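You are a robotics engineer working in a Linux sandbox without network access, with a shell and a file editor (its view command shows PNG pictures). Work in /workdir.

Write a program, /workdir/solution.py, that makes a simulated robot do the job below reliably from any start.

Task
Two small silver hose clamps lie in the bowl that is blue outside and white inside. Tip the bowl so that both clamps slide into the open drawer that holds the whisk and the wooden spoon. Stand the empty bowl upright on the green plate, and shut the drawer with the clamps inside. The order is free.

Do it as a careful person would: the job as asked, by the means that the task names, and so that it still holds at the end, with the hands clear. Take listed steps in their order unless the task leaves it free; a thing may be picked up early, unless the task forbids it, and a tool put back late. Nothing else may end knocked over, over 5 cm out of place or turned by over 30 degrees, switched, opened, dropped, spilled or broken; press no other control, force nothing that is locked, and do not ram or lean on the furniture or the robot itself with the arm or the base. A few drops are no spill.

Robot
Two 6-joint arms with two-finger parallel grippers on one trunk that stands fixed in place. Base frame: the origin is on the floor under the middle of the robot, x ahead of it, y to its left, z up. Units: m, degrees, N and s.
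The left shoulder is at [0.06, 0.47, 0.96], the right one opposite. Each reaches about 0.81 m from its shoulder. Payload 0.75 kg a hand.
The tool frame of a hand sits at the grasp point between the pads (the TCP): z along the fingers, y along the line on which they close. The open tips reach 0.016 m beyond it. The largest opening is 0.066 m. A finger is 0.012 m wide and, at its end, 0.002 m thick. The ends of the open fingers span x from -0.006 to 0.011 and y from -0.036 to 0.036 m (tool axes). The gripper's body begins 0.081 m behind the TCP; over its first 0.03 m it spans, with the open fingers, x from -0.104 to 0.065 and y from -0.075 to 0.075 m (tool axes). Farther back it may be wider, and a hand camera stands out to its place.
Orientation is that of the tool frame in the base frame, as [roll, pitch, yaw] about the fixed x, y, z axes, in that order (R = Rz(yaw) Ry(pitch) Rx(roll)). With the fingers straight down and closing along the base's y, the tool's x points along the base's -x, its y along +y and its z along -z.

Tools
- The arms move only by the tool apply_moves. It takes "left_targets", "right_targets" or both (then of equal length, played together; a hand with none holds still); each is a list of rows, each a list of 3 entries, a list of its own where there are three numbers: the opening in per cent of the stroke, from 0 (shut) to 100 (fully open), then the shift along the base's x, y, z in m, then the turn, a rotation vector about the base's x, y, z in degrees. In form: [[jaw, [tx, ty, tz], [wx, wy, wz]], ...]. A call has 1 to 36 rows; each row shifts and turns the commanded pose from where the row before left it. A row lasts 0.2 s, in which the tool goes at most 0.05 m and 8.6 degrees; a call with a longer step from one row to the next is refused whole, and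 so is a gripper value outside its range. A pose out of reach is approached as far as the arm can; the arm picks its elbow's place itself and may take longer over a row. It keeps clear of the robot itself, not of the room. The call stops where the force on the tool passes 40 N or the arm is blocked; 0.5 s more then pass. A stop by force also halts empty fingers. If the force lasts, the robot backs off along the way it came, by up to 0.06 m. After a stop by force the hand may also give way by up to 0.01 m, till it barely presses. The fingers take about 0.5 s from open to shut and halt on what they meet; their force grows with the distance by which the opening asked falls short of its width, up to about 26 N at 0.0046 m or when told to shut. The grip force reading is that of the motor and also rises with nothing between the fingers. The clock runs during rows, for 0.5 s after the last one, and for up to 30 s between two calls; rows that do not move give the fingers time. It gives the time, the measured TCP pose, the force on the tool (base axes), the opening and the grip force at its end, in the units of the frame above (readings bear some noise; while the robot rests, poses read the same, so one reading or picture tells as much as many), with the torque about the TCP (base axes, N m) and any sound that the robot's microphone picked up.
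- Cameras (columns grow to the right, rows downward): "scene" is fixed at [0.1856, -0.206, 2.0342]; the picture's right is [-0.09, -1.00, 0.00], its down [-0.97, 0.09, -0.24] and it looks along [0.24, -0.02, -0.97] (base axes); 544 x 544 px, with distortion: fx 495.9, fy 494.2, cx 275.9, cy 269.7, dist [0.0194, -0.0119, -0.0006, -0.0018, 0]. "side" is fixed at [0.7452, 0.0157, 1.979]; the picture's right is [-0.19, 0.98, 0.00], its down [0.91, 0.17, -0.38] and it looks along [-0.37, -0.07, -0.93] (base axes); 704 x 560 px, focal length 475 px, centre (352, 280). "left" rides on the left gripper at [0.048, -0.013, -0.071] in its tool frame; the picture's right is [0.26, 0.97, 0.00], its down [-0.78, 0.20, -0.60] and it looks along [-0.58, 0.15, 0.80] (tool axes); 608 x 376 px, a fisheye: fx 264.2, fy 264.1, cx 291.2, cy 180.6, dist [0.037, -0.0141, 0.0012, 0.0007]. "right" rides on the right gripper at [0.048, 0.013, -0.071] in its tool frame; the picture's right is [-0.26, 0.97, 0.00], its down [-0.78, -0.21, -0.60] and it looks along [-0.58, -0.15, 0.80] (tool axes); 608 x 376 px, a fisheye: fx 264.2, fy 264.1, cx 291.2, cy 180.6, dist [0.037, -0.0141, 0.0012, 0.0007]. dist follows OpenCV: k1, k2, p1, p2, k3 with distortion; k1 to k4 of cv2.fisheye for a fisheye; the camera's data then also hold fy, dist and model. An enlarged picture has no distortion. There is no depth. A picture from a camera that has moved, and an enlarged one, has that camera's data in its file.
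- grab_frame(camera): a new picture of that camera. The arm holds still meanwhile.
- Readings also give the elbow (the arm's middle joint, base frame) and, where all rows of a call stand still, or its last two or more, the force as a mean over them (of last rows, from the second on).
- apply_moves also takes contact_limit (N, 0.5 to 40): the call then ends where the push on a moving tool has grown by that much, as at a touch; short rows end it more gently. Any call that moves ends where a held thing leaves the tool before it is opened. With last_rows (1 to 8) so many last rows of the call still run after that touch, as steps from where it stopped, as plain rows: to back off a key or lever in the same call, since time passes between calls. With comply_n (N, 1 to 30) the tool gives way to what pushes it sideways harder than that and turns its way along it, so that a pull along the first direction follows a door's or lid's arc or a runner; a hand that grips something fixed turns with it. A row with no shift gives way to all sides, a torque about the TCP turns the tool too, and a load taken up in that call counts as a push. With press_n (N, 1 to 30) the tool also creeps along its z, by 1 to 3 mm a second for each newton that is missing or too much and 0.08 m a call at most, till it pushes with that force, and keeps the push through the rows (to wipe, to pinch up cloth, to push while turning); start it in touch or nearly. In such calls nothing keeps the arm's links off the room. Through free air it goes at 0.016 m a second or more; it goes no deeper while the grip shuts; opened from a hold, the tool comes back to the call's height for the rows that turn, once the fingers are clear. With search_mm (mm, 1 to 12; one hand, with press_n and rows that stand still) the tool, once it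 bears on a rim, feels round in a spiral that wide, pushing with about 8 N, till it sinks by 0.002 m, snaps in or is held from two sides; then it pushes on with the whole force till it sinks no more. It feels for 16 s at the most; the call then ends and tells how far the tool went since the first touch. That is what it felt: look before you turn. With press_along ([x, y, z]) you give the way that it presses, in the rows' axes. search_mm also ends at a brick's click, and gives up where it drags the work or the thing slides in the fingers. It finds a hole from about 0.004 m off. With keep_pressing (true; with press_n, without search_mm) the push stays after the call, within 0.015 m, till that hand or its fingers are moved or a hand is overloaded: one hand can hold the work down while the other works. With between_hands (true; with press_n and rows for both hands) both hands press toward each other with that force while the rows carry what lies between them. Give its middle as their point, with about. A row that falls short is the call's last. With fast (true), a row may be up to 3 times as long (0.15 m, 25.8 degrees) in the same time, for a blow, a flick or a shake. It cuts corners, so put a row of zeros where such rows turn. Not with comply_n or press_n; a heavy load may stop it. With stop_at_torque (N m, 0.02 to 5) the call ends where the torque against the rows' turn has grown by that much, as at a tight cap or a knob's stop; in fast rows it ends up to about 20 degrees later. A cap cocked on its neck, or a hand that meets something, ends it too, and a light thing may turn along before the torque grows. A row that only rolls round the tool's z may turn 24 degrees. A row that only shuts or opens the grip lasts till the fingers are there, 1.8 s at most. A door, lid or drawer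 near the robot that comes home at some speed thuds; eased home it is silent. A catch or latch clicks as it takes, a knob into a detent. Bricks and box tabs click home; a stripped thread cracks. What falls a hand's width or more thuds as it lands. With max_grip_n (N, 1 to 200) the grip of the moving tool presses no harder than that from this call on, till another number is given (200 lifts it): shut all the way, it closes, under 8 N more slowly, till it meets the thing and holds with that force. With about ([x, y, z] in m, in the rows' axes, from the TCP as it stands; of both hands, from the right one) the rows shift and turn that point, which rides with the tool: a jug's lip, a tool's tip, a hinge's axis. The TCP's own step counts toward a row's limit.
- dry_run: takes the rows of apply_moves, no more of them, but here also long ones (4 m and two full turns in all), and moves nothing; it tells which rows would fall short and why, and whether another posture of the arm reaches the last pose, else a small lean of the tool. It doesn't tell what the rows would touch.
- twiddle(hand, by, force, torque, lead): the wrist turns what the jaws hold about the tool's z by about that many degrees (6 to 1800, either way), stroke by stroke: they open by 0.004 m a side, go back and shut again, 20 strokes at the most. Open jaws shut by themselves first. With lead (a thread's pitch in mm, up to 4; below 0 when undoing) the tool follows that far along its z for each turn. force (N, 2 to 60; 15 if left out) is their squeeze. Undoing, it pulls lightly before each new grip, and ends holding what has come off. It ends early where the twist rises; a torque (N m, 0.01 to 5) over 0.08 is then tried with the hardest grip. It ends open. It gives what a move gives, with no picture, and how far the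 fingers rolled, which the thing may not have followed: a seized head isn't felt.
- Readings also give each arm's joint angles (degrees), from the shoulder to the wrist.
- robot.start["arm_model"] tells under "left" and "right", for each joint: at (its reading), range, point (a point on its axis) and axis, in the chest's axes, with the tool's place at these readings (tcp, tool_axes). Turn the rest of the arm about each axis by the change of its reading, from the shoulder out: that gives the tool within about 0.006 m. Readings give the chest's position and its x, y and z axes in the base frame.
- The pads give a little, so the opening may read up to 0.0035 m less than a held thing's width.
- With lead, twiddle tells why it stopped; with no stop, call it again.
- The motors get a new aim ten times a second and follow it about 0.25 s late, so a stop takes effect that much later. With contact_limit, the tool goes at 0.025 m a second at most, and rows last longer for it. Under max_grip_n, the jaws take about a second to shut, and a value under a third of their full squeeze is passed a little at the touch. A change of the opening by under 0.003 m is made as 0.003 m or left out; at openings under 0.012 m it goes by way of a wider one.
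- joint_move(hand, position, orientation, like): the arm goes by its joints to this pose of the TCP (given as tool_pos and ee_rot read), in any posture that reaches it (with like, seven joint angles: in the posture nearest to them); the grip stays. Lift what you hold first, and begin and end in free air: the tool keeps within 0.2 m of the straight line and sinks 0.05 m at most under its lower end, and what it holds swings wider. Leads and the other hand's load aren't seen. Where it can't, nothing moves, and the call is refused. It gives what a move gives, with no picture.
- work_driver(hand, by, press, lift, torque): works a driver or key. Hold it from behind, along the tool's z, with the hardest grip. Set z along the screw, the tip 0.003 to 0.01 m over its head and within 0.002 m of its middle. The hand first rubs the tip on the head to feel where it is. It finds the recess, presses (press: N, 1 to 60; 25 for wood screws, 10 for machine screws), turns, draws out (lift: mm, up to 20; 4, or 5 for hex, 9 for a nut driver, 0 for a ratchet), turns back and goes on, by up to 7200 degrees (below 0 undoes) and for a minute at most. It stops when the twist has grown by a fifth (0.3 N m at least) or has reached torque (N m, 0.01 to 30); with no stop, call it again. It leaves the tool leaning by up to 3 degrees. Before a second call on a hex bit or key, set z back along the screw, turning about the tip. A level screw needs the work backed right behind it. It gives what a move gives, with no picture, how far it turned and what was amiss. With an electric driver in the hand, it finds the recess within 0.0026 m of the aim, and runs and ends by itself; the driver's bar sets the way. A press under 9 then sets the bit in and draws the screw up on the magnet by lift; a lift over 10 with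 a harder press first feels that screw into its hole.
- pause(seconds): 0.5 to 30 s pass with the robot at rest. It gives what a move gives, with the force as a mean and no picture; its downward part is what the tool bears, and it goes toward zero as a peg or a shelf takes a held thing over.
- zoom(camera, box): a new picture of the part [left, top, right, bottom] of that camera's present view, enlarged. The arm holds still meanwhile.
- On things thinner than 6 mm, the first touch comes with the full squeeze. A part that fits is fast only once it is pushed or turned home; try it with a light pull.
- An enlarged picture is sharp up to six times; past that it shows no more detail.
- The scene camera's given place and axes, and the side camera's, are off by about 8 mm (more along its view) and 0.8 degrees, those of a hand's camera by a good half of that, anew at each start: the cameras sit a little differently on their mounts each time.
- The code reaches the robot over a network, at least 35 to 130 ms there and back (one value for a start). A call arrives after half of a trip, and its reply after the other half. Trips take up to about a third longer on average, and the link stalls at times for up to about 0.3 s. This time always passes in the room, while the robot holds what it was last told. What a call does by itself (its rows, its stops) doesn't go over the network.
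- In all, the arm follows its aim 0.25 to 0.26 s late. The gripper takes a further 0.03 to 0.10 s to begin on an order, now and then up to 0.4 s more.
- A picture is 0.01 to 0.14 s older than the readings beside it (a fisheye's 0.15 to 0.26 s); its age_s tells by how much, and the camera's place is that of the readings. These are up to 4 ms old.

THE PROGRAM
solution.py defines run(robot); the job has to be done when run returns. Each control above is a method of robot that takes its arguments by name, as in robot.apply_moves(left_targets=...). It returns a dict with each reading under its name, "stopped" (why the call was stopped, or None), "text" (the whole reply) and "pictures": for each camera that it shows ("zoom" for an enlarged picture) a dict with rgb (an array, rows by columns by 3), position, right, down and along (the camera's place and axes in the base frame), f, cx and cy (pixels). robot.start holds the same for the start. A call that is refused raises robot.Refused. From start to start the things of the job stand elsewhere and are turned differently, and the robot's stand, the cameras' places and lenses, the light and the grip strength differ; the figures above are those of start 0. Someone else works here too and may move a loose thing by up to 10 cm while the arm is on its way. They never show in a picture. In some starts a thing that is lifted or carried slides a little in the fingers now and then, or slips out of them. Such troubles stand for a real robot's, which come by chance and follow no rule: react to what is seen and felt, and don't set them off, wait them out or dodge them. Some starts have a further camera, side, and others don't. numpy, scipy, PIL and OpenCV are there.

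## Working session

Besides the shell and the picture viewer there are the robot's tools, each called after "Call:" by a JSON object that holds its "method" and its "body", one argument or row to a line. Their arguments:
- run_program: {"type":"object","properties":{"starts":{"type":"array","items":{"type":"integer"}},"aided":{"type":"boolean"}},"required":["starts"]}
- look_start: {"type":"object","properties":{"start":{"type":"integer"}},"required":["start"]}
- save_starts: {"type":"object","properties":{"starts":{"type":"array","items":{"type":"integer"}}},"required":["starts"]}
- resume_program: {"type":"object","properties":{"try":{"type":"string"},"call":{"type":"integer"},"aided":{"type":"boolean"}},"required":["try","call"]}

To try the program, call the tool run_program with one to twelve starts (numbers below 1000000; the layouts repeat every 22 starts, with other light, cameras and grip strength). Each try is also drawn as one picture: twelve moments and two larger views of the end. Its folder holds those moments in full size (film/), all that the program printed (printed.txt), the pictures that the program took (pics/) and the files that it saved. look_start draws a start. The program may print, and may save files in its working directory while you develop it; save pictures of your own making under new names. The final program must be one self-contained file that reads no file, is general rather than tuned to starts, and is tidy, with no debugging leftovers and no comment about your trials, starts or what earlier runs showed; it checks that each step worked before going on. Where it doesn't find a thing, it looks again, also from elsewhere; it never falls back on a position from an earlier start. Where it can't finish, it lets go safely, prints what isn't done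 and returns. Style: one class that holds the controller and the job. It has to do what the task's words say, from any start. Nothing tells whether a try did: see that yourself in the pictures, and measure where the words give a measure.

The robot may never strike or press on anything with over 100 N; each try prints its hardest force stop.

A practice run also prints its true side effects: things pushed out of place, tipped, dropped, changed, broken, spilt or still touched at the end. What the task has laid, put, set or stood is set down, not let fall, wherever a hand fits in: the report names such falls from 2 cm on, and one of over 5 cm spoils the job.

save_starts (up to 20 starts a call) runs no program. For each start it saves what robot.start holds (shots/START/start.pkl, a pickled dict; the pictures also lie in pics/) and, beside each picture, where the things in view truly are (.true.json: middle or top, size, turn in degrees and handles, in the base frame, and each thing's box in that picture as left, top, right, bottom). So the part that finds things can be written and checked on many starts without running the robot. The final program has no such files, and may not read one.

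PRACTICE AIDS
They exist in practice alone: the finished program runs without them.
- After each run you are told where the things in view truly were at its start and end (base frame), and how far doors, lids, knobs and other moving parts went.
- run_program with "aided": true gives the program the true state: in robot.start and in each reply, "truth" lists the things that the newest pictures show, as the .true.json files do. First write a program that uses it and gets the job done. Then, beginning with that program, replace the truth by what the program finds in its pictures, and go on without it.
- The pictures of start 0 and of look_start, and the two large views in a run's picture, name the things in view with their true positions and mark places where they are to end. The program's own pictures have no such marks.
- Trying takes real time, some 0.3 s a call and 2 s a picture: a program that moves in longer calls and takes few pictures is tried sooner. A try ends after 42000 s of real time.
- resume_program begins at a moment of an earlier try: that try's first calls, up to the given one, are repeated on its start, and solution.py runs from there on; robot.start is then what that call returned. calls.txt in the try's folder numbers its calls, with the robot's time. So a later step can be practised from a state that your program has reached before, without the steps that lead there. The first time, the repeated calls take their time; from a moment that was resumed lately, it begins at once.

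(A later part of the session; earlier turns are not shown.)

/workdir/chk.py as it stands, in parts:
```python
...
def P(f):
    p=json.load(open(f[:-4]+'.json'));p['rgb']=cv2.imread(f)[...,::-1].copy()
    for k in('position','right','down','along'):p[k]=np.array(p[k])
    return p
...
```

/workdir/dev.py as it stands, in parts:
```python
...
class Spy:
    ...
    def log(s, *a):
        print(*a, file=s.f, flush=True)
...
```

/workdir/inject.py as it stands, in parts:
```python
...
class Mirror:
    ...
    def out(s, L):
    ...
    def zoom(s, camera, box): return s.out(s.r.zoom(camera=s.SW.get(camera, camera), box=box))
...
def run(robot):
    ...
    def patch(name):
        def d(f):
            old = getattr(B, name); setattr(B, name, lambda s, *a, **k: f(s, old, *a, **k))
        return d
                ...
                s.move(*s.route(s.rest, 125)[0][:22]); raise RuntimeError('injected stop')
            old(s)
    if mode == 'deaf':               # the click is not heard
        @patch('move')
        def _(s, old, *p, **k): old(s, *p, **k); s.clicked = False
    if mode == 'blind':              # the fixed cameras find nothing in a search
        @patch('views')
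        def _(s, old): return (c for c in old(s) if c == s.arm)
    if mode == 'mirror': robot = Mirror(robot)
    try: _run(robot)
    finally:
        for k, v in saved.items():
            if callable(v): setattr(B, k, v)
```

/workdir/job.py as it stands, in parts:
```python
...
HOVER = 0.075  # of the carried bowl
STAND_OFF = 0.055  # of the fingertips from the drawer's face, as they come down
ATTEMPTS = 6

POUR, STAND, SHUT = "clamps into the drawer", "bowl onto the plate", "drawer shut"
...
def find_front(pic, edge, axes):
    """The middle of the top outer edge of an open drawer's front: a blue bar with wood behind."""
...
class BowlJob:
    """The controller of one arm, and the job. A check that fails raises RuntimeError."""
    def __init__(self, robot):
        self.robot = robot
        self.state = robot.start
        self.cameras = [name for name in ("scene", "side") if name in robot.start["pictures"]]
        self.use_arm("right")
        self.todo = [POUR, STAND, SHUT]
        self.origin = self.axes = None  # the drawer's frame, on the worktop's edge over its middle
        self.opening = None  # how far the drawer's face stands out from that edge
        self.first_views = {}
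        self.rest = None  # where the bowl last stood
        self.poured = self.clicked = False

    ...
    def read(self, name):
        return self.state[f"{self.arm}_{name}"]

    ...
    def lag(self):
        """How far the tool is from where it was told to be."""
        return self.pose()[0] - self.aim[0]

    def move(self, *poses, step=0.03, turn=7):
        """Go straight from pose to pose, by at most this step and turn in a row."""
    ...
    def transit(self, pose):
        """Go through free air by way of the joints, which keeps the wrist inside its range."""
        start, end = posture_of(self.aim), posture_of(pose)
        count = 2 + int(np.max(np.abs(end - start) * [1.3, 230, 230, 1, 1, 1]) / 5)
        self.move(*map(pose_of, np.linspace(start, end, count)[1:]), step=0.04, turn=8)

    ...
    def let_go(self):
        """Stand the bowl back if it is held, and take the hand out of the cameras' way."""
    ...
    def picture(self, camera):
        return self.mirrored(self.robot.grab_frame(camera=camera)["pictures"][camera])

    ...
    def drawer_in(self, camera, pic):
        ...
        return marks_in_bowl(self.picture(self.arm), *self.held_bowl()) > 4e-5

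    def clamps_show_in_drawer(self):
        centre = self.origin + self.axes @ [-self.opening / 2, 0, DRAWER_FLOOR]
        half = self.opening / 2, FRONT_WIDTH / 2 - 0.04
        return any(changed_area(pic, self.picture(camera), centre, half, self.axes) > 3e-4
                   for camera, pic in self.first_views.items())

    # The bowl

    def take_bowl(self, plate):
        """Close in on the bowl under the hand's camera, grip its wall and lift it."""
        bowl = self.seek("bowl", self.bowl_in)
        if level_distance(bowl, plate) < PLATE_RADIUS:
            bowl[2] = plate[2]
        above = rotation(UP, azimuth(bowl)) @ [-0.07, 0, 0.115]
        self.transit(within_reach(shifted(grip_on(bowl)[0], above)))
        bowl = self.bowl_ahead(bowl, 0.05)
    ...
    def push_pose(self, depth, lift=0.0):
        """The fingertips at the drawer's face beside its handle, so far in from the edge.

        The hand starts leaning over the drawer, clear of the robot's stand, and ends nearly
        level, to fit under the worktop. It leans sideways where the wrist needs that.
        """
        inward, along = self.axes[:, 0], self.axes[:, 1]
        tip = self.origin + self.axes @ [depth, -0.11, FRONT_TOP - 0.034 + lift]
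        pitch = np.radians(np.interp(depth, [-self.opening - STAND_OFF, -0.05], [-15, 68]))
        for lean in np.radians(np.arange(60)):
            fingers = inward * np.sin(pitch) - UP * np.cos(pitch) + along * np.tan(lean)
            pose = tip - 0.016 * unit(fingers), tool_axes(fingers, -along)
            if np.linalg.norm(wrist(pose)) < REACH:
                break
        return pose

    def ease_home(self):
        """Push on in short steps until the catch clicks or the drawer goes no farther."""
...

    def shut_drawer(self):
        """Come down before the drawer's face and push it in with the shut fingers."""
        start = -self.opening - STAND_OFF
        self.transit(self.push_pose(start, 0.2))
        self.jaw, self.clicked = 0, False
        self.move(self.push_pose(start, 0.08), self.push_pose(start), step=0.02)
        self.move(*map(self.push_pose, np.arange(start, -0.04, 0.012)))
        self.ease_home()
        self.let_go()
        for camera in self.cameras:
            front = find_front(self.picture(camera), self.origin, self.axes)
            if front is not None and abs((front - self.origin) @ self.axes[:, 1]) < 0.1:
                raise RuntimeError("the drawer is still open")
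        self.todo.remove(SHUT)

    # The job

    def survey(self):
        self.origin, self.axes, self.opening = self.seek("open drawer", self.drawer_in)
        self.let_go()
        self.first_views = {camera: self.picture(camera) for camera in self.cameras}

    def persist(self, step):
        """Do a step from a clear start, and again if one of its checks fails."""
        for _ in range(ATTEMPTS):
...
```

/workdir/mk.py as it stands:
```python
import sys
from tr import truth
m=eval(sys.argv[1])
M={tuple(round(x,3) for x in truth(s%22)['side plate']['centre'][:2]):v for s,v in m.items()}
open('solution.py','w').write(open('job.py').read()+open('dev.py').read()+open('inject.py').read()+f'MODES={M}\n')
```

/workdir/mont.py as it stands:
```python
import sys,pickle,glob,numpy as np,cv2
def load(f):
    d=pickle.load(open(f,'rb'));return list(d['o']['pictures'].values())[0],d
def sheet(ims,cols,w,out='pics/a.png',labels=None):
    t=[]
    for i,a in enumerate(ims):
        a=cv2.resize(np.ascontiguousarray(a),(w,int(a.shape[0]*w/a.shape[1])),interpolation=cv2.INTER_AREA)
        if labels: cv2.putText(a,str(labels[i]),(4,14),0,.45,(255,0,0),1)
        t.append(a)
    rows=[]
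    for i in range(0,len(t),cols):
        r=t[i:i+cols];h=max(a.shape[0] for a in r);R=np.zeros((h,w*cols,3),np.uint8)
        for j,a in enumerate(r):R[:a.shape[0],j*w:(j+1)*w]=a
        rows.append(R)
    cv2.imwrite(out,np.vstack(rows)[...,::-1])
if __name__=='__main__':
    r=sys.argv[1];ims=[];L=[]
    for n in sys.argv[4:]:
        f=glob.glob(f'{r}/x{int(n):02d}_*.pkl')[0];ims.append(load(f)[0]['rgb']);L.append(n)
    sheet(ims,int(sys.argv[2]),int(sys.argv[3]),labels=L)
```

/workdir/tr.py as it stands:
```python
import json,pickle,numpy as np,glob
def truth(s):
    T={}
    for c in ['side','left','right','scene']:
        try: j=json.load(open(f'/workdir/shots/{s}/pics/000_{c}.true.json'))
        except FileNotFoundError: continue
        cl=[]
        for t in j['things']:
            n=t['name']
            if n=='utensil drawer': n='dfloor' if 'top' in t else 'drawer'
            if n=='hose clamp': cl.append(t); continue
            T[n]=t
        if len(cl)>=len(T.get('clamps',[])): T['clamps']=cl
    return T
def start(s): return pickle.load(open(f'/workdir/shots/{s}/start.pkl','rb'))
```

```bash
cd /workdir && python3 - <<'E'
s=open('job.py').read()
def rep(a,b):
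    global s
    assert s.count(a)==1,a
    s=s.replace(a,b)
rep("STAND_OFF = 0.055  # of the fingertips from the drawer's face, as they come down\n","")
rep("        self.first_views = {}\n","        self.stand_off = 0.055  # of the fingertips from that face, as they come down\n        self.first_views = {}\n")
rep("""        pitch = np.radians(np.interp(depth, [-self.opening - STAND_OFF, -0.05], [-15, 68]))
""","""        pitch = np.radians(np.interp(depth, [-self.opening - self.stand_off, -0.05], [-15, 68]))
""")
rep("        start = -self.opening - STAND_OFF\n","        start = -self.opening - self.stand_off\n")
rep("""        self.move(self.push_pose(start, 0.08), self.push_pose(start), step=0.02)
""","""        try:
            self.move(self.push_pose(start, 0.08), self.push_pose(start), step=0.02)
        except RuntimeError:
            # Farther out after a touch; nearer in where the robot's stand is in the way.
            self.stand_off += 0.025 if self.state["stopped"] else -0.012
            raise
""")
open('job.py','w').write(s)
s=open('inject.py').read()
s=s.replace("    if mode == 'mirror'","""    if isinstance(mode, float):      # the drawer's opening is misjudged; only the drawer is shut
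        @patch('tip_and_stand_bowl')
        def _(s, old): s.opening += mode
    if mode == 'mirror'""")
open('inject.py','w').write(s)
E
awk 'length>100' job.py | wc -l; python3 mk.py "{44005:0.03,24:-0.065,25:-0.05}"
```

```text
0
```

Call:
{"method": "run_program", "body": {
  "starts": [44005,24,25],
  "aided": true
}}

```text
start 44005: the program ran to its end; ended at 104 s after 40 calls; force stops 0; side effects: none; picture: runs/020_start44005/film.png
truly, at the start (base frame, m): cereal bowl middle [0.658, -0.304, 0.948], turned -135.0 degrees; utensil drawer top [0.55, -0.086, 0.701], turned -135.0 degrees; hose clamp middle [0.656, -0.306, 0.928], turned -135.0 degrees; hose clamp middle [0.648, -0.314, 0.928], turned -135.0 degrees; side plate middle [0.464, -0.543, 0.924], turned -147.0 degrees; utensil drawer middle [0.521, -0.057, 0.727], slid to 0.38 (shut 0.0, open 0.42)
truly, at the end (base frame, m): cereal bowl middle [0.658, -0.304, 0.948], turned -135.0 degrees; hose clamp middle [0.656, -0.306, 0.928], turned -135.0 degrees; hose clamp middle [0.648, -0.314, 0.928], turned -135.0 degrees; side plate middle [0.464, -0.543, 0.924], turned -147.0 degrees; utensil drawer middle [0.789, -0.325, 0.727], slid to 0.0 (shut 0.0, open 0.42); mug middle [0.442, -0.838, 0.961], turned -165.0 degrees; teacup middle [0.396, -0.997, 0.945], turned 5.0 degrees
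truly, parts that move: utensil drawer slides from 0 (shut) to 420 (open) mm: 380 at the start, 0 to 380 on the way, 0 at the end
mode 0.03
The bowl is empty, but the clamps do not show in the drawer's open part.
Trouble: the arm stopped: out of reach.
Trouble: the arm stopped: out of reach.
Trouble: the arm stopped: out of reach.
Not done, or not confirmed: clamps into the drawer, bowl onto the plate.
t 103.7 maxF 23

start 24: the program ran to its end; ended at 258 s after 141 calls; force stops 6, the hardest at 47 N; side effects: none; picture: runs/020_start24/film.png
truly, at the start (base frame, m): cereal bowl middle [0.658, -0.304, 0.948], turned -135.0 degrees; utensil drawer top [0.55, -0.086, 0.701], turned -135.0 degrees; hose clamp middle [0.655, -0.306, 0.928], turned -135.0 degrees; hose clamp middle [0.648, -0.314, 0.928], turned -135.0 degrees; side plate middle [0.518, -0.493, 0.924], turned 62.0 degrees; utensil drawer middle [0.521, -0.057, 0.727], slid to 0.38 (shut 0.0, open 0.42); bottle brush middle [0.445, -0.177, 0.733], turned -45.0 degrees
truly, at the end (base frame, m): cereal bowl middle [0.658, -0.304, 0.948], turned -135.0 degrees; utensil drawer top [0.55, -0.086, 0.701], turned -135.0 degrees; hose clamp middle [0.655, -0.306, 0.928], turned -135.0 degrees; hose clamp middle [0.648, -0.314, 0.928], turned -135.0 degrees; side plate middle [0.518, -0.493, 0.924], turned 62.0 degrees; utensil drawer middle [0.52, -0.056, 0.727], slid to 0.3808 (shut 0.0, open 0.42); mug middle [0.442, -0.838, 0.961], turned -165.0 degrees; teacup middle [0.396, -0.997, 0.945], turned 5.0 degrees
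truly, parts that move: utensil drawer slides from 0 (shut) to 420 (open) mm: 380 at the start, 380 to 380.9 on the way, 380.8 at the end; supply cupboard door turns from 0 (shut) to 105 (open) degrees: 0 at the start, 0 to 0 on the way, 0 at the end; towel drawer slides from 0 (shut) to 420 (open) mm: 0 at the start, 0 to 0 on the way, 0 at the end
mode -0.065
The bowl is empty, but the clamps do not show in the drawer's open part.
Trouble: the arm stopped: stopped in row 5 (right hand): the force on the tool passed its limit at 47 N (the readings are from after the stop); the commanded pose is now the measured one.
Trouble: the arm stopped: stopped in row 3 (right hand): the force on the tool passed its limit at 40 N (the readings are from after the stop); the commanded pose is now the measured one.
Trouble: the arm stopped: stopped in row 3 (right hand): the force on the tool passed its limit at 40 N (the readings are from after the stop); the commanded pose is now the measured one.
Trouble: the arm stopped: stopped in row 3 (right hand): the force on the tool passed its limit at 40 N (the readings are from after the stop); the commanded pose is now the measured one.
Trouble: the arm stopped: stopped in row 3 (right hand): the force on the tool passed its limit at 40 N (the readings are from after the stop); the commanded pose is now the measured one.
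Trouble: the arm stopped: stopped in row 3 (right hand): the force on the tool passed its limit at 40 N (the readings are from after the stop); the commanded pose is now the measured one.
Stopped: no success in 6 attempts.
Not done, or not confirmed: clamps into the drawer, bowl onto the plate, drawer shut.
t 258.2 maxF 37

start 25: the program ran to its end; ended at 60 s after 28 calls; force stops 1, the hardest at 44 N; side effects: none; picture: runs/020_start25/film.png
truly, at the start (base frame, m): cereal bowl middle [0.658, -0.304, 0.948], turned -135.0 degrees; utensil drawer top [0.55, -0.086, 0.701], turned -135.0 degrees; hose clamp middle [0.655, -0.306, 0.928], turned -135.0 degrees; hose clamp middle [0.648, -0.314, 0.928], turned -135.0 degrees; side plate middle [0.415, -0.549, 0.924], turned -160.0 degrees; utensil drawer middle [0.521, -0.057, 0.727], slid to 0.38 (shut 0.0, open 0.42); bottle brush middle [0.445, -0.177, 0.733], turned -45.0 degrees
truly, at the end (base frame, m): cereal bowl middle [0.658, -0.304, 0.948], turned -135.0 degrees; hose clamp middle [0.655, -0.306, 0.928], turned -135.0 degrees; hose clamp middle [0.648, -0.314, 0.928], turned -135.0 degrees; side plate middle [0.415, -0.549, 0.924], turned -160.0 degrees; utensil drawer middle [0.789, -0.326, 0.727], slid to 0.0 (shut 0.0, open 0.42); mug middle [0.442, -0.838, 0.961], turned -165.0 degrees; teacup middle [0.396, -0.997, 0.945], turned 5.0 degrees
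truly, parts that move: utensil drawer slides from 0 (shut) to 420 (open) mm: 380 at the start, 0 to 380.3 on the way, 0 at the end
mode -0.05
The bowl is empty, but the clamps do not show in the drawer's open part.
Trouble: the arm stopped: stopped in row 10 (right hand): the force on the tool passed its limit at 44 N (the readings are from after the stop); the commanded pose is now the measured one.
Not done, or not confirmed: clamps into the drawer, bowl onto the plate.
t 59.8 maxF 21
```

```bash
cd /workdir && grep "shut_drawer\|find_front" runs/020_start24/log.txt | head -16 | cut -c1-175; python3 - <<'E'
from chk import *
from tr import truth
np.set_printoptions(precision=3,suppress=True)
# error of the face's place along the drawer's travel, over all unaided tries
E=[]
for r in sorted(glob.glob('runs/01[2578]_*')):
    O,A,op=BowlJob.drawer_in(None,0,P(sorted(glob.glob(r+'/pics/*_scene.png'))[2]))
    t=truth(int(r.split('start')[1])%22);d=np.array((t.get('drawer') or t['dfloor'])['centre' if 'drawer' in t else 'top'])
    if 'drawer' in t: E.append((O-op*A[:,0]-d)@np.array([.7071,-.7071,0]))
E=np.array(E);E-=np.median(E);print(len(E),'sd',E.std(),np.sort(E)[:4],np.sort(E)[-4:])
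E
```

```text
     find_front [0.394 0.103 0.83 ]
9 shut_drawer/transit 12.6 [ 0.221 -0.662  1.15 ] lag [ 104  667 -141] D0.530 [ 57  24  69  12  68 -79] F [-10 -16  -4] gap 0.0659 0.1  
10 shut_drawer 15.2 [0.324 0.011 1.011] lag [   3    2 -176] D0.529 [ 56  43  70  17  62 -87] F [-14 -25  24] gap 0.0 20.6  
11 shut_drawer 21.0 [0.327 0.014 0.811] lag [ 198 -197  -10] D0.526 [ 51  58  71 -70  77 -53] F [ -9 -12   6] gap 0.0 20.5  
12 shut_drawer/ease_home 22.0 [ 0.529 -0.182  0.802] lag [ 3 -8  0] D0.527 [ 50  58  71 -71  76 -53] F [-6 -5  6] gap 0.0 20.0  
13 shut_drawer/ease_home 23.0 [ 0.536 -0.189  0.802] lag [ 4 -7 -1] D0.526 [ 49  58  71 -72  76 -53] F [0 2 3] gap 0.0 20.9  
14 shut_drawer/ease_home 24.0 [ 0.543 -0.196  0.802] lag [ 3 -9 -2] D0.528 [ 48  59  70 -72  76 -54] F [-13 -15   7] gap 0.0 21.0  
15 shut_drawer/ease_home 25.0 [ 0.551 -0.202  0.802] lag [ 2 -9 -2] D0.528 [ 47  59  70 -72  75 -54] F [-6 -4  4] gap 0.0 21.3  
16 shut_drawer/ease_home 26.0 [ 0.558 -0.209  0.802] lag [ 2 -9 -2] D0.527 [ 46  59  70 -73  74 -54] F [-11 -11   7] gap 0.0 21.0  
17 shut_drawer/ease_home 27.0 [ 0.565 -0.216  0.802] lag [ 2 -9 -2] D0.528 [ 45  59  70 -74  73 -54] F [-12 -10   6] gap 0.0 20.6  
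18 shut_drawer/ease_home 28.0 [ 0.572 -0.223  0.802] lag [ 3 -8 -4] D0.527 [ 44  59  70 -75  72 -54] F [5 7 0] gap 0.0 20.8  
19 shut_drawer/ease_home 29.0 [ 0.579 -0.23   0.802] lag [ 3 -9 -4] D0.527 [ 42  59  70 -75  71 -54] F [0 3 2] gap 0.0 21.0  
20 shut_drawer/ease_home 30.0 [ 0.587 -0.237  0.802] lag [ 2 -9 -4] D0.526 [ 41  59  70 -76  70 -55] F [-6 -4  4] gap 0.0 21.3  
21 shut_drawer/ease_home 31.0 [ 0.594 -0.244  0.802] lag [ 1 -9 -4] D0.527 [ 40  59  70 -76  69 -55] F [-14 -12   7] gap 0.0 20.4  
22 shut_drawer/ease_home 32.0 [ 0.601 -0.251  0.802] lag [-2 -3 -5] D0.528 [ 40  59  70 -77  68 -56] F [-18 -10   7] gap 0.0 20.9  
23 shut_drawer/ease_home 33.0 [ 0.608 -0.258  0.802] lag [-4  5 -8] D0.527 [ 40  59  70 -78  66 -55] F [-3  9  0] gap 0.0 20.5  
48 sd 0.011683347547822435 [-0.046 -0.022 -0.015 -0.013] [0.012 0.013 0.019 0.028]
```

```bash
cd /workdir && python3 - <<'E'
import re,glob
D=[]
for r in sorted(glob.glob('runs/01[2349]_*')+glob.glob('runs/020_*')):
    try: L=[l for l in open(r+'/log.txt') if re.match(r'\d+ \S*shut_drawer\S* \d',l)]
    except FileNotFoundError: continue
    z=lambda l:(lambda m:float(m[1].split()[2])*1e3+float(m[2].split()[2]))(re.search(r'\[(.*?)\] lag \[(.*?)\]',l))
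    for a,b in zip(L,L[1:]):
        if 990<z(a)<1030 and 790<z(b)<860: D.append((round(z(b)-z(a)+200),r[5:] if z(b)-z(a)+200>11 else ''))
print(len(D),sorted(D)[0],sorted(D)[-14:])
s=open('job.py').read()
old=s[s.index('    def shut_drawer(self):'):s.index('    # The job\n')]
new='''    def push_drawer(self):
        """Come down before the drawer's face and push it in with the shut fingers."""
        start = -self.opening - self.stand_off
        self.transit(self.push_pose(start, 0.2))
        free = self.lag()
        self.jaw, self.clicked = 0, False
        self.move(self.push_pose(start, 0.08), self.push_pose(start), step=0.02)
        if self.lag()[2] - free[2] > 0.018:
            raise RuntimeError("the fingers came down on the drawer")
        self.move(*map(self.push_pose, np.arange(start, -0.04, 0.012)))
        self.ease_home()

    def shut_drawer(self):
        try:
            self.push_drawer()
            self.let_go()
            if self.drawer_shows_open():
                raise RuntimeError("the drawer is still open")
        except RuntimeError as trouble:
            # Start nearer in if the robot's stand was in the way, otherwise farther out.
            self.stand_off += -0.012 if "out of reach" in str(trouble) else 0.025
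            raise
        self.todo.remove(SHUT)

'''
s=s.replace(old,new)
a='    # The bowl\n'
assert s.count(a)==1
s=s.replace(a,'''    def drawer_shows_open(self):
        fronts = (find_front(self.picture(name), self.origin, self.axes) for name in self.cameras)
        return any(front is not None and abs((front - self.origin) @ self.axes[:, 1]) < 0.1
                   for front in fronts)

'''+a)
open('job.py','w').write(s)
E
awk 'length>100' job.py | wc -l; python3 mk.py "{44005:0.03,24:-0.065,25:-0.085}"
```

```text
33 (-1, '') [(7, ''), (7, ''), (7, ''), (7, ''), (7, ''), (8, ''), (16, '020_start44005'), (19, '020_start24'), (20, '020_start24'), (22, '020_start24'), (26, '020_start24'), (38, '020_start25'), (38, '020_start44005'), (51, '020_start44005')]
0
```

Call:
{"method": "run_program", "body": {
  "starts": [44005,24,25],
  "aided": true
}}

```text
start 44005: the program ran to its end; ended at 104 s after 40 calls; force stops 0; side effects: none; picture: runs/021_start44005/film.png
truly, at the start (base frame, m): cereal bowl middle [0.658, -0.304, 0.948], turned -135.0 degrees; utensil drawer top [0.55, -0.086, 0.701], turned -135.0 degrees; hose clamp middle [0.656, -0.306, 0.928], turned -135.0 degrees; hose clamp middle [0.648, -0.314, 0.928], turned -135.0 degrees; side plate middle [0.464, -0.543, 0.924], turned -147.0 degrees; utensil drawer middle [0.521, -0.057, 0.727], slid to 0.38 (shut 0.0, open 0.42)
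truly, at the end (base frame, m): cereal bowl middle [0.658, -0.304, 0.948], turned -135.0 degrees; hose clamp middle [0.656, -0.306, 0.928], turned -135.0 degrees; hose clamp middle [0.648, -0.314, 0.928], turned -135.0 degrees; side plate middle [0.464, -0.543, 0.924], turned -147.0 degrees; utensil drawer middle [0.789, -0.325, 0.727], slid to 0.0 (shut 0.0, open 0.42); mug middle [0.442, -0.838, 0.961], turned -165.0 degrees; teacup middle [0.396, -0.997, 0.945], turned 5.0 degrees
truly, parts that move: utensil drawer slides from 0 (shut) to 420 (open) mm: 380 at the start, 0 to 380 on the way, 0 at the end
mode 0.03
The bowl is empty, but the clamps do not show in the drawer's open part.
Trouble: the arm stopped: out of reach.
Trouble: the arm stopped: out of reach.
Trouble: the arm stopped: out of reach.
Not done, or not confirmed: clamps into the drawer, bowl onto the plate.
t 103.8 maxF 23

start 24: the program ran to its end; ended at 77 s after 31 calls; force stops 0; side effects: none; picture: runs/021_start24/film.png
truly, at the start (base frame, m): cereal bowl middle [0.658, -0.304, 0.948], turned -135.0 degrees; utensil drawer top [0.55, -0.086, 0.701], turned -135.0 degrees; hose clamp middle [0.655, -0.306, 0.928], turned -135.0 degrees; hose clamp middle [0.648, -0.314, 0.928], turned -135.0 degrees; side plate middle [0.518, -0.493, 0.924], turned 62.0 degrees; utensil drawer middle [0.521, -0.057, 0.727], slid to 0.38 (shut 0.0, open 0.42); bottle brush middle [0.445, -0.177, 0.733], turned -45.0 degrees
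truly, at the end (base frame, m): cereal bowl middle [0.658, -0.304, 0.948], turned -135.0 degrees; hose clamp middle [0.655, -0.306, 0.928], turned -135.0 degrees; hose clamp middle [0.648, -0.314, 0.928], turned -135.0 degrees; side plate middle [0.518, -0.493, 0.924], turned 62.0 degrees; utensil drawer middle [0.789, -0.326, 0.727], slid to -0.0 (shut 0.0, open 0.42); mug middle [0.442, -0.838, 0.961], turned -165.0 degrees; teacup middle [0.396, -0.997, 0.945], turned 5.0 degrees; towel drawer middle [0.316, -0.797, 0.725], slid to 0.0 (shut 0.0, open 0.42)
truly, parts that move: utensil drawer slides from 0 (shut) to 420 (open) mm: 380 at the start, 0 to 380.6 on the way, -0 at the end; towel drawer slides from 0 (shut) to 420 (open) mm: 0 at the start, 0 to 0 on the way, 0 at the end; supply cupboard door turns from 0 (shut) to 105 (open) degrees: 0 at the start, 0 to 0 on the way, 0 at the end
mode -0.065
The bowl is empty, but the clamps do not show in the drawer's open part.
Trouble: the fingers came down on the drawer.
Trouble: the fingers came down on the drawer.
Not done, or not confirmed: clamps into the drawer, bowl onto the plate.
t 76.2 maxF 38

start 25: the program ran to its end; ended at 102 s after 50 calls; force stops 1, the hardest at 40 N; side effects: none; picture: runs/021_start25/film.png
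truly, at the start (base frame, m): cereal bowl middle [0.658, -0.304, 0.948], turned -135.0 degrees; utensil drawer top [0.55, -0.086, 0.701], turned -135.0 degrees; hose clamp middle [0.655, -0.306, 0.928], turned -135.0 degrees; hose clamp middle [0.648, -0.314, 0.928], turned -135.0 degrees; side plate middle [0.415, -0.549, 0.924], turned -160.0 degrees; utensil drawer middle [0.521, -0.057, 0.727], slid to 0.38 (shut 0.0, open 0.42); bottle brush middle [0.445, -0.177, 0.733], turned -45.0 degrees
truly, at the end (base frame, m): cereal bowl middle [0.658, -0.304, 0.948], turned -135.0 degrees; hose clamp middle [0.655, -0.306, 0.928], turned -135.0 degrees; hose clamp middle [0.648, -0.314, 0.928], turned -135.0 degrees; side plate middle [0.415, -0.549, 0.924], turned -160.0 degrees; utensil drawer middle [0.789, -0.326, 0.727], slid to 0.0 (shut 0.0, open 0.42); mug middle [0.442, -0.838, 0.961], turned -165.0 degrees; teacup middle [0.396, -0.997, 0.945], turned 5.0 degrees
truly, parts that move: utensil drawer slides from 0 (shut) to 420 (open) mm: 380 at the start, 0 to 380.5 on the way, 0 at the end; supply cupboard door turns from 0 (shut) to 105 (open) degrees: 0 at the start, 0 to 0 on the way, 0 at the end
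mode -0.085
The bowl is empty, but the clamps do not show in the drawer's open part.
Trouble: the arm stopped: stopped in row 5 (right hand): the force on the tool passed its limit at 40 N (the readings are from after the stop); the commanded pose is now the measured one.
Trouble: the fingers came down on the drawer.
Not done, or not confirmed: clamps into the drawer, bowl onto the plate.
t 101.9 maxF 33
```

```bash
cd /workdir && cp job.py solution.py && md5sum solution.py && grep -n "STAND_OFF\|open(\|truth\|imwrite" solution.py; python3 -c "
print(sorted(s%22 for s in (1500,12501,23502,34503,45504,56505,67506,78507,89508,100509,111510,122511)))"
```

```text
e1a5bc086d809d29cf0fbfea2bb13bc9  solution.py
493:    def drawer_shows_open(self):
654:            if self.drawer_shows_open():
[4, 5, 6, 7, 8, 9, 10, 11, 12, 13, 14, 15]
```

Call:
{"method": "run_program", "body": {
  "starts": [1500,12501,23502,34503,45504,56505,67506,78507,89508,100509,111510,122511]
}}

```text
start 1500: the program ran to its end; ended at 102 s after 55 calls; force stops 0; side effects: none; picture: runs/022_start1500/film.png
truly, at the start (base frame, m): cereal bowl middle [0.658, -0.304, 0.948], turned -135.0 degrees; utensil drawer top [0.55, -0.086, 0.701], turned -135.0 degrees; hose clamp middle [0.655, -0.306, 0.928], turned -135.0 degrees; hose clamp middle [0.648, -0.314, 0.928], turned -135.0 degrees; side plate middle [0.491, -0.531, 0.924], turned 133.0 degrees; utensil drawer middle [0.521, -0.057, 0.727], slid to 0.38 (shut 0.0, open 0.42)
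truly, at the end (base frame, m): cereal bowl middle [0.492, -0.531, 0.954], turned -158.0 degrees; side plate middle [0.491, -0.531, 0.924], turned 133.0 degrees; utensil drawer middle [0.789, -0.326, 0.727], slid to 0.0 (shut 0.0, open 0.42); mug middle [0.442, -0.838, 0.961], turned -165.0 degrees; teacup middle [0.396, -0.997, 0.945], turned 5.0 degrees
truly, parts that move: utensil drawer slides from 0 (shut) to 420 (open) mm: 380 at the start, 0 to 380 on the way, 0 at the end; towel drawer slides from 0 (shut) to 420 (open) mm: 0 at the start, 0 to 0 on the way, 0 at the end; supply cupboard door turns from 0 (shut) to 105 (open) degrees: 0 at the start, 0 to 0 on the way, 0 at the end
Done.

start 12501: the program ran to its end; ended at 102 s after 55 calls; force stops 0; side effects: none; picture: runs/022_start12501/film.png
truly, at the start (base frame, m): cereal bowl middle [0.658, -0.304, 0.948], turned -135.0 degrees; utensil drawer top [0.55, -0.086, 0.701], turned -135.0 degrees; hose clamp middle [0.655, -0.306, 0.928], turned -135.0 degrees; hose clamp middle [0.648, -0.314, 0.928], turned -135.0 degrees; side plate middle [0.464, -0.543, 0.924], turned -147.0 degrees; utensil drawer middle [0.521, -0.057, 0.727], slid to 0.38 (shut 0.0, open 0.42)
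truly, at the end (base frame, m): cereal bowl middle [0.465, -0.541, 0.954], turned -163.0 degrees; side plate middle [0.464, -0.543, 0.924], turned -147.0 degrees; utensil drawer middle [0.789, -0.326, 0.727], slid to -0.0 (shut 0.0, open 0.42); mug middle [0.442, -0.838, 0.961], turned -165.0 degrees; teacup middle [0.396, -0.997, 0.945], turned 5.0 degrees
truly, parts that move: utensil drawer slides from 0 (shut) to 420 (open) mm: 380 at the start, -0 to 380 on the way, -0 at the end; towel drawer slides from 0 (shut) to 420 (open) mm: 0 at the start, 0 to 0 on the way, 0 at the end
Done.

start 23502: the program ran to its end; ended at 95 s after 52 calls; force stops 0; side effects: none; picture: runs/022_start23502/film.png
truly, at the start (base frame, m): cereal bowl middle [0.658, -0.375, 0.948], turned -135.0 degrees; utensil drawer top [0.55, -0.157, 0.701], turned -135.0 degrees; hose clamp middle [0.655, -0.377, 0.928], turned -135.0 degrees; hose clamp middle [0.648, -0.384, 0.928], turned -135.0 degrees; side plate middle [0.456, -0.572, 0.924], turned -154.0 degrees; utensil drawer middle [0.521, -0.128, 0.727], slid to 0.38 (shut 0.0, open 0.42)
truly, at the end (base frame, m): cereal bowl middle [0.455, -0.569, 0.954], turned -160.0 degrees; side plate middle [0.456, -0.572, 0.924], turned -154.0 degrees; utensil drawer middle [0.789, -0.396, 0.727], slid to 0.0 (shut 0.0, open 0.42); mug middle [0.442, -0.909, 0.961], turned -165.0 degrees
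truly, parts that move: utensil drawer slides from 0 (shut) to 420 (open) mm: 380 at the start, 0 to 380 on the way, 0 at the end; towel drawer slides from 0 (shut) to 420 (open) mm: 0 at the start, 0 to 0 on the way, 0 at the end
Done.

start 34503: the program ran to its end; ended at 99 s after 57 calls; force stops 0; side effects: none; picture: runs/022_start34503/film.png
truly, at the start (base frame, m): cereal bowl middle [0.658, -0.304, 0.948], turned -135.0 degrees; utensil drawer top [0.55, -0.086, 0.701], turned -135.0 degrees; hose clamp middle [0.655, -0.306, 0.928], turned -135.0 degrees; hose clamp middle [0.648, -0.314, 0.928], turned -135.0 degrees; side plate middle [0.478, -0.436, 0.924], turned -141.0 degrees; utensil drawer middle [0.521, -0.057, 0.727], slid to 0.38 (shut 0.0, open 0.42); mug middle [0.442, -0.838, 0.961], turned -165.0 degrees; teacup middle [0.396, -0.997, 0.945], turned 5.0 degrees; towel drawer middle [0.316, -0.797, 0.725], slid to 0.0 (shut 0.0, open 0.42)
truly, at the end (base frame, m): cereal bowl middle [0.476, -0.432, 0.954], turned -146.0 degrees; side plate middle [0.478, -0.436, 0.924], turned -141.0 degrees; utensil drawer middle [0.789, -0.326, 0.727], slid to 0.0 (shut 0.0, open 0.42); mug middle [0.442, -0.838, 0.961], turned -165.0 degrees; teacup middle [0.396, -0.997, 0.945], turned 5.0 degrees
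truly, parts that move: utensil drawer slides from 0 (shut) to 420 (open) mm: 380 at the start, 0 to 380 on the way, 0 at the end; towel drawer slides from 0 (shut) to 420 (open) mm: 0 at the start, 0 to 0 on the way, 0 at the end; supply cupboard door turns from 0 (shut) to 105 (open) degrees: 0 at the start, 0 to 0 on the way, 0 at the end
Done.

start 45504: the program ran to its end; ended at 96 s after 54 calls; force stops 0; side effects: none; picture: runs/022_start45504/film.png
truly, at the start (base frame, m): cereal bowl middle [0.658, -0.375, 0.948], turned -135.0 degrees; utensil drawer top [0.55, -0.157, 0.701], turned -135.0 degrees; hose clamp middle [0.655, -0.377, 0.928], turned -135.0 degrees; hose clamp middle [0.648, -0.384, 0.928], turned -135.0 degrees; side plate middle [0.467, -0.563, 0.924], turned 72.0 degrees; utensil drawer middle [0.521, -0.128, 0.727], slid to 0.38 (shut 0.0, open 0.42)
truly, at the end (base frame, m): cereal bowl middle [0.465, -0.561, 0.954], turned -162.0 degrees; side plate middle [0.467, -0.563, 0.924], turned 72.0 degrees; utensil drawer middle [0.789, -0.396, 0.727], slid to 0.0 (shut 0.0, open 0.42); mug middle [0.442, -0.909, 0.961], turned -165.0 degrees
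truly, parts that move: utensil drawer slides from 0 (shut) to 420 (open) mm: 380 at the start, 0 to 380 on the way, 0 at the end; towel drawer slides from 0 (shut) to 420 (open) mm: 0 at the start, 0 to 0 on the way, 0 at the end
Done.

start 56505: the program ran to its end; ended at 102 s after 54 calls; force stops 0; side effects: none; picture: runs/022_start56505/film.png
truly, at the start (base frame, m): cereal bowl middle [0.693, -0.339, 0.948], turned -135.0 degrees; utensil drawer top [0.586, -0.122, 0.701], turned -135.0 degrees; hose clamp middle [0.691, -0.342, 0.928], turned -135.0 degrees; hose clamp middle [0.683, -0.349, 0.928], turned -135.0 degrees; side plate middle [0.513, -0.498, 0.924], turned -137.0 degrees; utensil drawer middle [0.556, -0.092, 0.727], slid to 0.38 (shut 0.0, open 0.42)
truly, at the end (base frame, m): cereal bowl middle [0.516, -0.494, 0.954], turned -145.0 degrees; side plate middle [0.513, -0.498, 0.924], turned -137.0 degrees; utensil drawer middle [0.825, -0.361, 0.727], slid to 0.0 (shut 0.0, open 0.42); mug middle [0.477, -0.873, 0.961], turned -165.0 degrees
truly, parts that move: utensil drawer slides from 0 (shut) to 420 (open) mm: 380 at the start, 0 to 380 on the way, 0 at the end; towel drawer slides from 0 (shut) to 420 (open) mm: 0 at the start, 0 to 0 on the way, 0 at the end; supply cupboard door turns from 0 (shut) to 105 (open) degrees: 0 at the start, 0 to 0 on the way, 0 at the end
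Done.

start 67506: the program ran to its end; ended at 101 s after 52 calls; force stops 0; side effects: none; picture: runs/022_start67506/film.png
truly, at the start (base frame, m): cereal bowl middle [0.658, -0.375, 0.948], turned -135.0 degrees; utensil drawer top [0.55, -0.157, 0.701], turned -135.0 degrees; hose clamp middle [0.655, -0.377, 0.928], turned -135.0 degrees; hose clamp middle [0.648, -0.384, 0.928], turned -135.0 degrees; side plate middle [0.496, -0.535, 0.924], turned -79.0 degrees; utensil drawer middle [0.521, -0.128, 0.727], slid to 0.38 (shut 0.0, open 0.42); bottle brush middle [0.445, -0.247, 0.733], turned -45.0 degrees
truly, at the end (base frame, m): cereal bowl middle [0.497, -0.531, 0.954], turned -156.0 degrees; side plate middle [0.496, -0.535, 0.924], turned -79.0 degrees; utensil drawer middle [0.789, -0.396, 0.727], slid to 0.0 (shut 0.0, open 0.42); mug middle [0.442, -0.909, 0.961], turned -165.0 degrees
truly, parts that move: utensil drawer slides from 0 (shut) to 420 (open) mm: 380 at the start, 0 to 380 on the way, 0 at the end; towel drawer slides from 0 (shut) to 420 (open) mm: 0 at the start, 0 to 0 on the way, 0 at the end
Done.

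start 78507: the program ran to its end; ended at 104 s after 59 calls; force stops 0; side effects: none; picture: runs/022_start78507/film.png
truly, at the start (base frame, m): cereal bowl middle [0.693, -0.339, 0.948], turned -135.0 degrees; utensil drawer top [0.585, -0.122, 0.701], turned -135.0 degrees; hose clamp middle [0.691, -0.342, 0.928], turned -135.0 degrees; hose clamp middle [0.683, -0.349, 0.928], turned -135.0 degrees; side plate middle [0.5, -0.51, 0.924], turned 55.0 degrees; utensil drawer middle [0.556, -0.092, 0.727], slid to 0.38 (shut 0.0, open 0.42)
truly, at the end (base frame, m): cereal bowl middle [0.503, -0.505, 0.954], turned -140.0 degrees; side plate middle [0.5, -0.51, 0.924], turned 55.0 degrees; utensil drawer middle [0.825, -0.361, 0.727], slid to 0.0 (shut 0.0, open 0.42); mug middle [0.477, -0.873, 0.961], turned -165.0 degrees
truly, parts that move: utensil drawer slides from 0 (shut) to 420 (open) mm: 380 at the start, 0 to 380 on the way, 0 at the end; towel drawer slides from 0 (shut) to 420 (open) mm: 0 at the start, 0 to 0 on the way, 0 at the end; supply cupboard door turns from 0 (shut) to 105 (open) degrees: 0 at the start, 0 to 0 on the way, 0 at the end
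Done.

start 89508: the program ran to its end; ended at 96 s after 56 calls; force stops 0; side effects: none; picture: runs/022_start89508/film.png
truly, at the start (base frame, m): cereal bowl middle [0.658, -0.304, 0.948], turned -135.0 degrees; utensil drawer top [0.55, -0.086, 0.701], turned -135.0 degrees; hose clamp middle [0.655, -0.306, 0.928], turned -135.0 degrees; hose clamp middle [0.648, -0.314, 0.928], turned -135.0 degrees; side plate middle [0.497, -0.463, 0.924], turned 103.0 degrees; utensil drawer middle [0.521, -0.057, 0.727], slid to 0.38 (shut 0.0, open 0.42); mug middle [0.442, -0.838, 0.961], turned -165.0 degrees; teacup middle [0.396, -0.997, 0.945], turned 5.0 degrees; towel drawer middle [0.316, -0.797, 0.725], slid to 0.0 (shut 0.0, open 0.42)
truly, at the end (base frame, m): cereal bowl middle [0.497, -0.464, 0.954], turned -147.0 degrees; side plate middle [0.497, -0.463, 0.924], turned 103.0 degrees; utensil drawer middle [0.789, -0.326, 0.727], slid to 0.0 (shut 0.0, open 0.42); mug middle [0.442, -0.838, 0.961], turned -165.0 degrees; teacup middle [0.396, -0.997, 0.945], turned 5.0 degrees; towel drawer middle [0.316, -0.797, 0.725], slid to 0.0 (shut 0.0, open 0.42)
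truly, parts that move: utensil drawer slides from 0 (shut) to 420 (open) mm: 380 at the start, 0 to 380 on the way, 0 at the end; towel drawer slides from 0 (shut) to 420 (open) mm: 0 at the start, 0 to 0 on the way, 0 at the end; supply cupboard door turns from 0 (shut) to 105 (open) degrees: 0 at the start, 0 to 0 on the way, 0 at the end
Done.

start 100509: the program ran to its end; ended at 101 s after 56 calls; force stops 0; side effects: none; picture: runs/022_start100509/film.png
truly, at the start (base frame, m): cereal bowl middle [0.658, -0.304, 0.948], turned -135.0 degrees; utensil drawer top [0.55, -0.086, 0.701], turned -135.0 degrees; hose clamp middle [0.655, -0.306, 0.928], turned -135.0 degrees; hose clamp middle [0.648, -0.314, 0.928], turned -135.0 degrees; side plate middle [0.462, -0.476, 0.924], turned -64.0 degrees; utensil drawer middle [0.521, -0.057, 0.727], slid to 0.38 (shut 0.0, open 0.42); bottle brush middle [0.445, -0.177, 0.733], turned -45.0 degrees
truly, at the end (base frame, m): cereal bowl middle [0.463, -0.474, 0.954], turned -153.0 degrees; side plate middle [0.462, -0.476, 0.924], turned -63.0 degrees; utensil drawer middle [0.789, -0.326, 0.727], slid to 0.0 (shut 0.0, open 0.42); mug middle [0.442, -0.838, 0.961], turned -165.0 degrees; teacup middle [0.396, -0.997, 0.945], turned 5.0 degrees
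truly, parts that move: utensil drawer slides from 0 (shut) to 420 (open) mm: 380 at the start, 0 to 380 on the way, 0 at the end; towel drawer slides from 0 (shut) to 420 (open) mm: 0 at the start, 0 to 0 on the way, 0 at the end
Done.

start 111510: the program ran to its end; ended at 102 s after 55 calls; force stops 0; side effects: none; picture: runs/022_start111510/film.png
truly, at the start (base frame, m): cereal bowl middle [0.658, -0.304, 0.948], turned -135.0 degrees; utensil drawer top [0.55, -0.086, 0.701], turned -135.0 degrees; hose clamp middle [0.655, -0.306, 0.928], turned -135.0 degrees; hose clamp middle [0.648, -0.314, 0.928], turned -135.0 degrees; side plate middle [0.492, -0.491, 0.924], turned -57.0 degrees; utensil drawer middle [0.521, -0.057, 0.727], slid to 0.38 (shut 0.0, open 0.42)
truly, at the end (base frame, m): cereal bowl middle [0.489, -0.488, 0.954], turned -152.0 degrees; side plate middle [0.492, -0.491, 0.924], turned -57.0 degrees; utensil drawer middle [0.789, -0.326, 0.727], slid to 0.0 (shut 0.0, open 0.42); mug middle [0.442, -0.838, 0.961], turned -165.0 degrees; teacup middle [0.396, -0.997, 0.945], turned 5.0 degrees; towel drawer middle [0.316, -0.797, 0.725], slid to 0.0 (shut 0.0, open 0.42)
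truly, parts that move: utensil drawer slides from 0 (shut) to 420 (open) mm: 380 at the start, 0 to 380 on the way, 0 at the end; towel drawer slides from 0 (shut) to 420 (open) mm: 0 at the start, 0 to 0 on the way, 0 at the end
Done.

start 122511: the program ran to its end; ended at 95 s after 51 calls; force stops 0; side effects: none; picture: runs/022_start122511/film.png
truly, at the start (base frame, m): cereal bowl middle [0.658, -0.304, 0.948], turned -135.0 degrees; utensil drawer top [0.55, -0.086, 0.701], turned -135.0 degrees; hose clamp middle [0.655, -0.306, 0.928], turned -135.0 degrees; hose clamp middle [0.648, -0.314, 0.928], turned -135.0 degrees; side plate middle [0.489, -0.458, 0.924], turned 83.0 degrees; utensil drawer middle [0.521, -0.057, 0.727], slid to 0.38 (shut 0.0, open 0.42); mug middle [0.442, -0.838, 0.961], turned -165.0 degrees; teacup middle [0.396, -0.997, 0.945], turned 5.0 degrees; towel drawer middle [0.316, -0.797, 0.725], slid to 0.0 (shut 0.0, open 0.42)
truly, at the end (base frame, m): cereal bowl middle [0.489, -0.457, 0.954], turned -150.0 degrees; side plate middle [0.489, -0.458, 0.924], turned 83.0 degrees; utensil drawer middle [0.789, -0.326, 0.727], slid to 0.0 (shut 0.0, open 0.42); mug middle [0.442, -0.838, 0.961], turned -165.0 degrees; teacup middle [0.396, -0.997, 0.945], turned 5.0 degrees
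truly, parts that move: utensil drawer slides from 0 (shut) to 420 (open) mm: 380 at the start, 0 to 380 on the way, 0 at the end; towel drawer slides from 0 (shut) to 420 (open) mm: 0 at the start, 0 to 0 on the way, 0 at the end
Done.
```

```bash
cd /workdir && cmp job.py solution.py && python3 chk.py 022 && python3 - <<'E'
import cv2,glob
from mont import sheet
a=cv2.imread('pics/a.png');cv2.imwrite('pics/b.png',cv2.resize(a,None,fx=.75,fy=.75,interpolation=cv2.INTER_AREA))
R=sorted(glob.glob('runs/022_*'))
sheet([cv2.imread(sorted(glob.glob(r+'/pics/*zoom.png'))[-1])[...,::-1] for r in R],6,200,out='pics/c.png',labels=[r[14:] for r in R])
E
```

```text
(no output)
```

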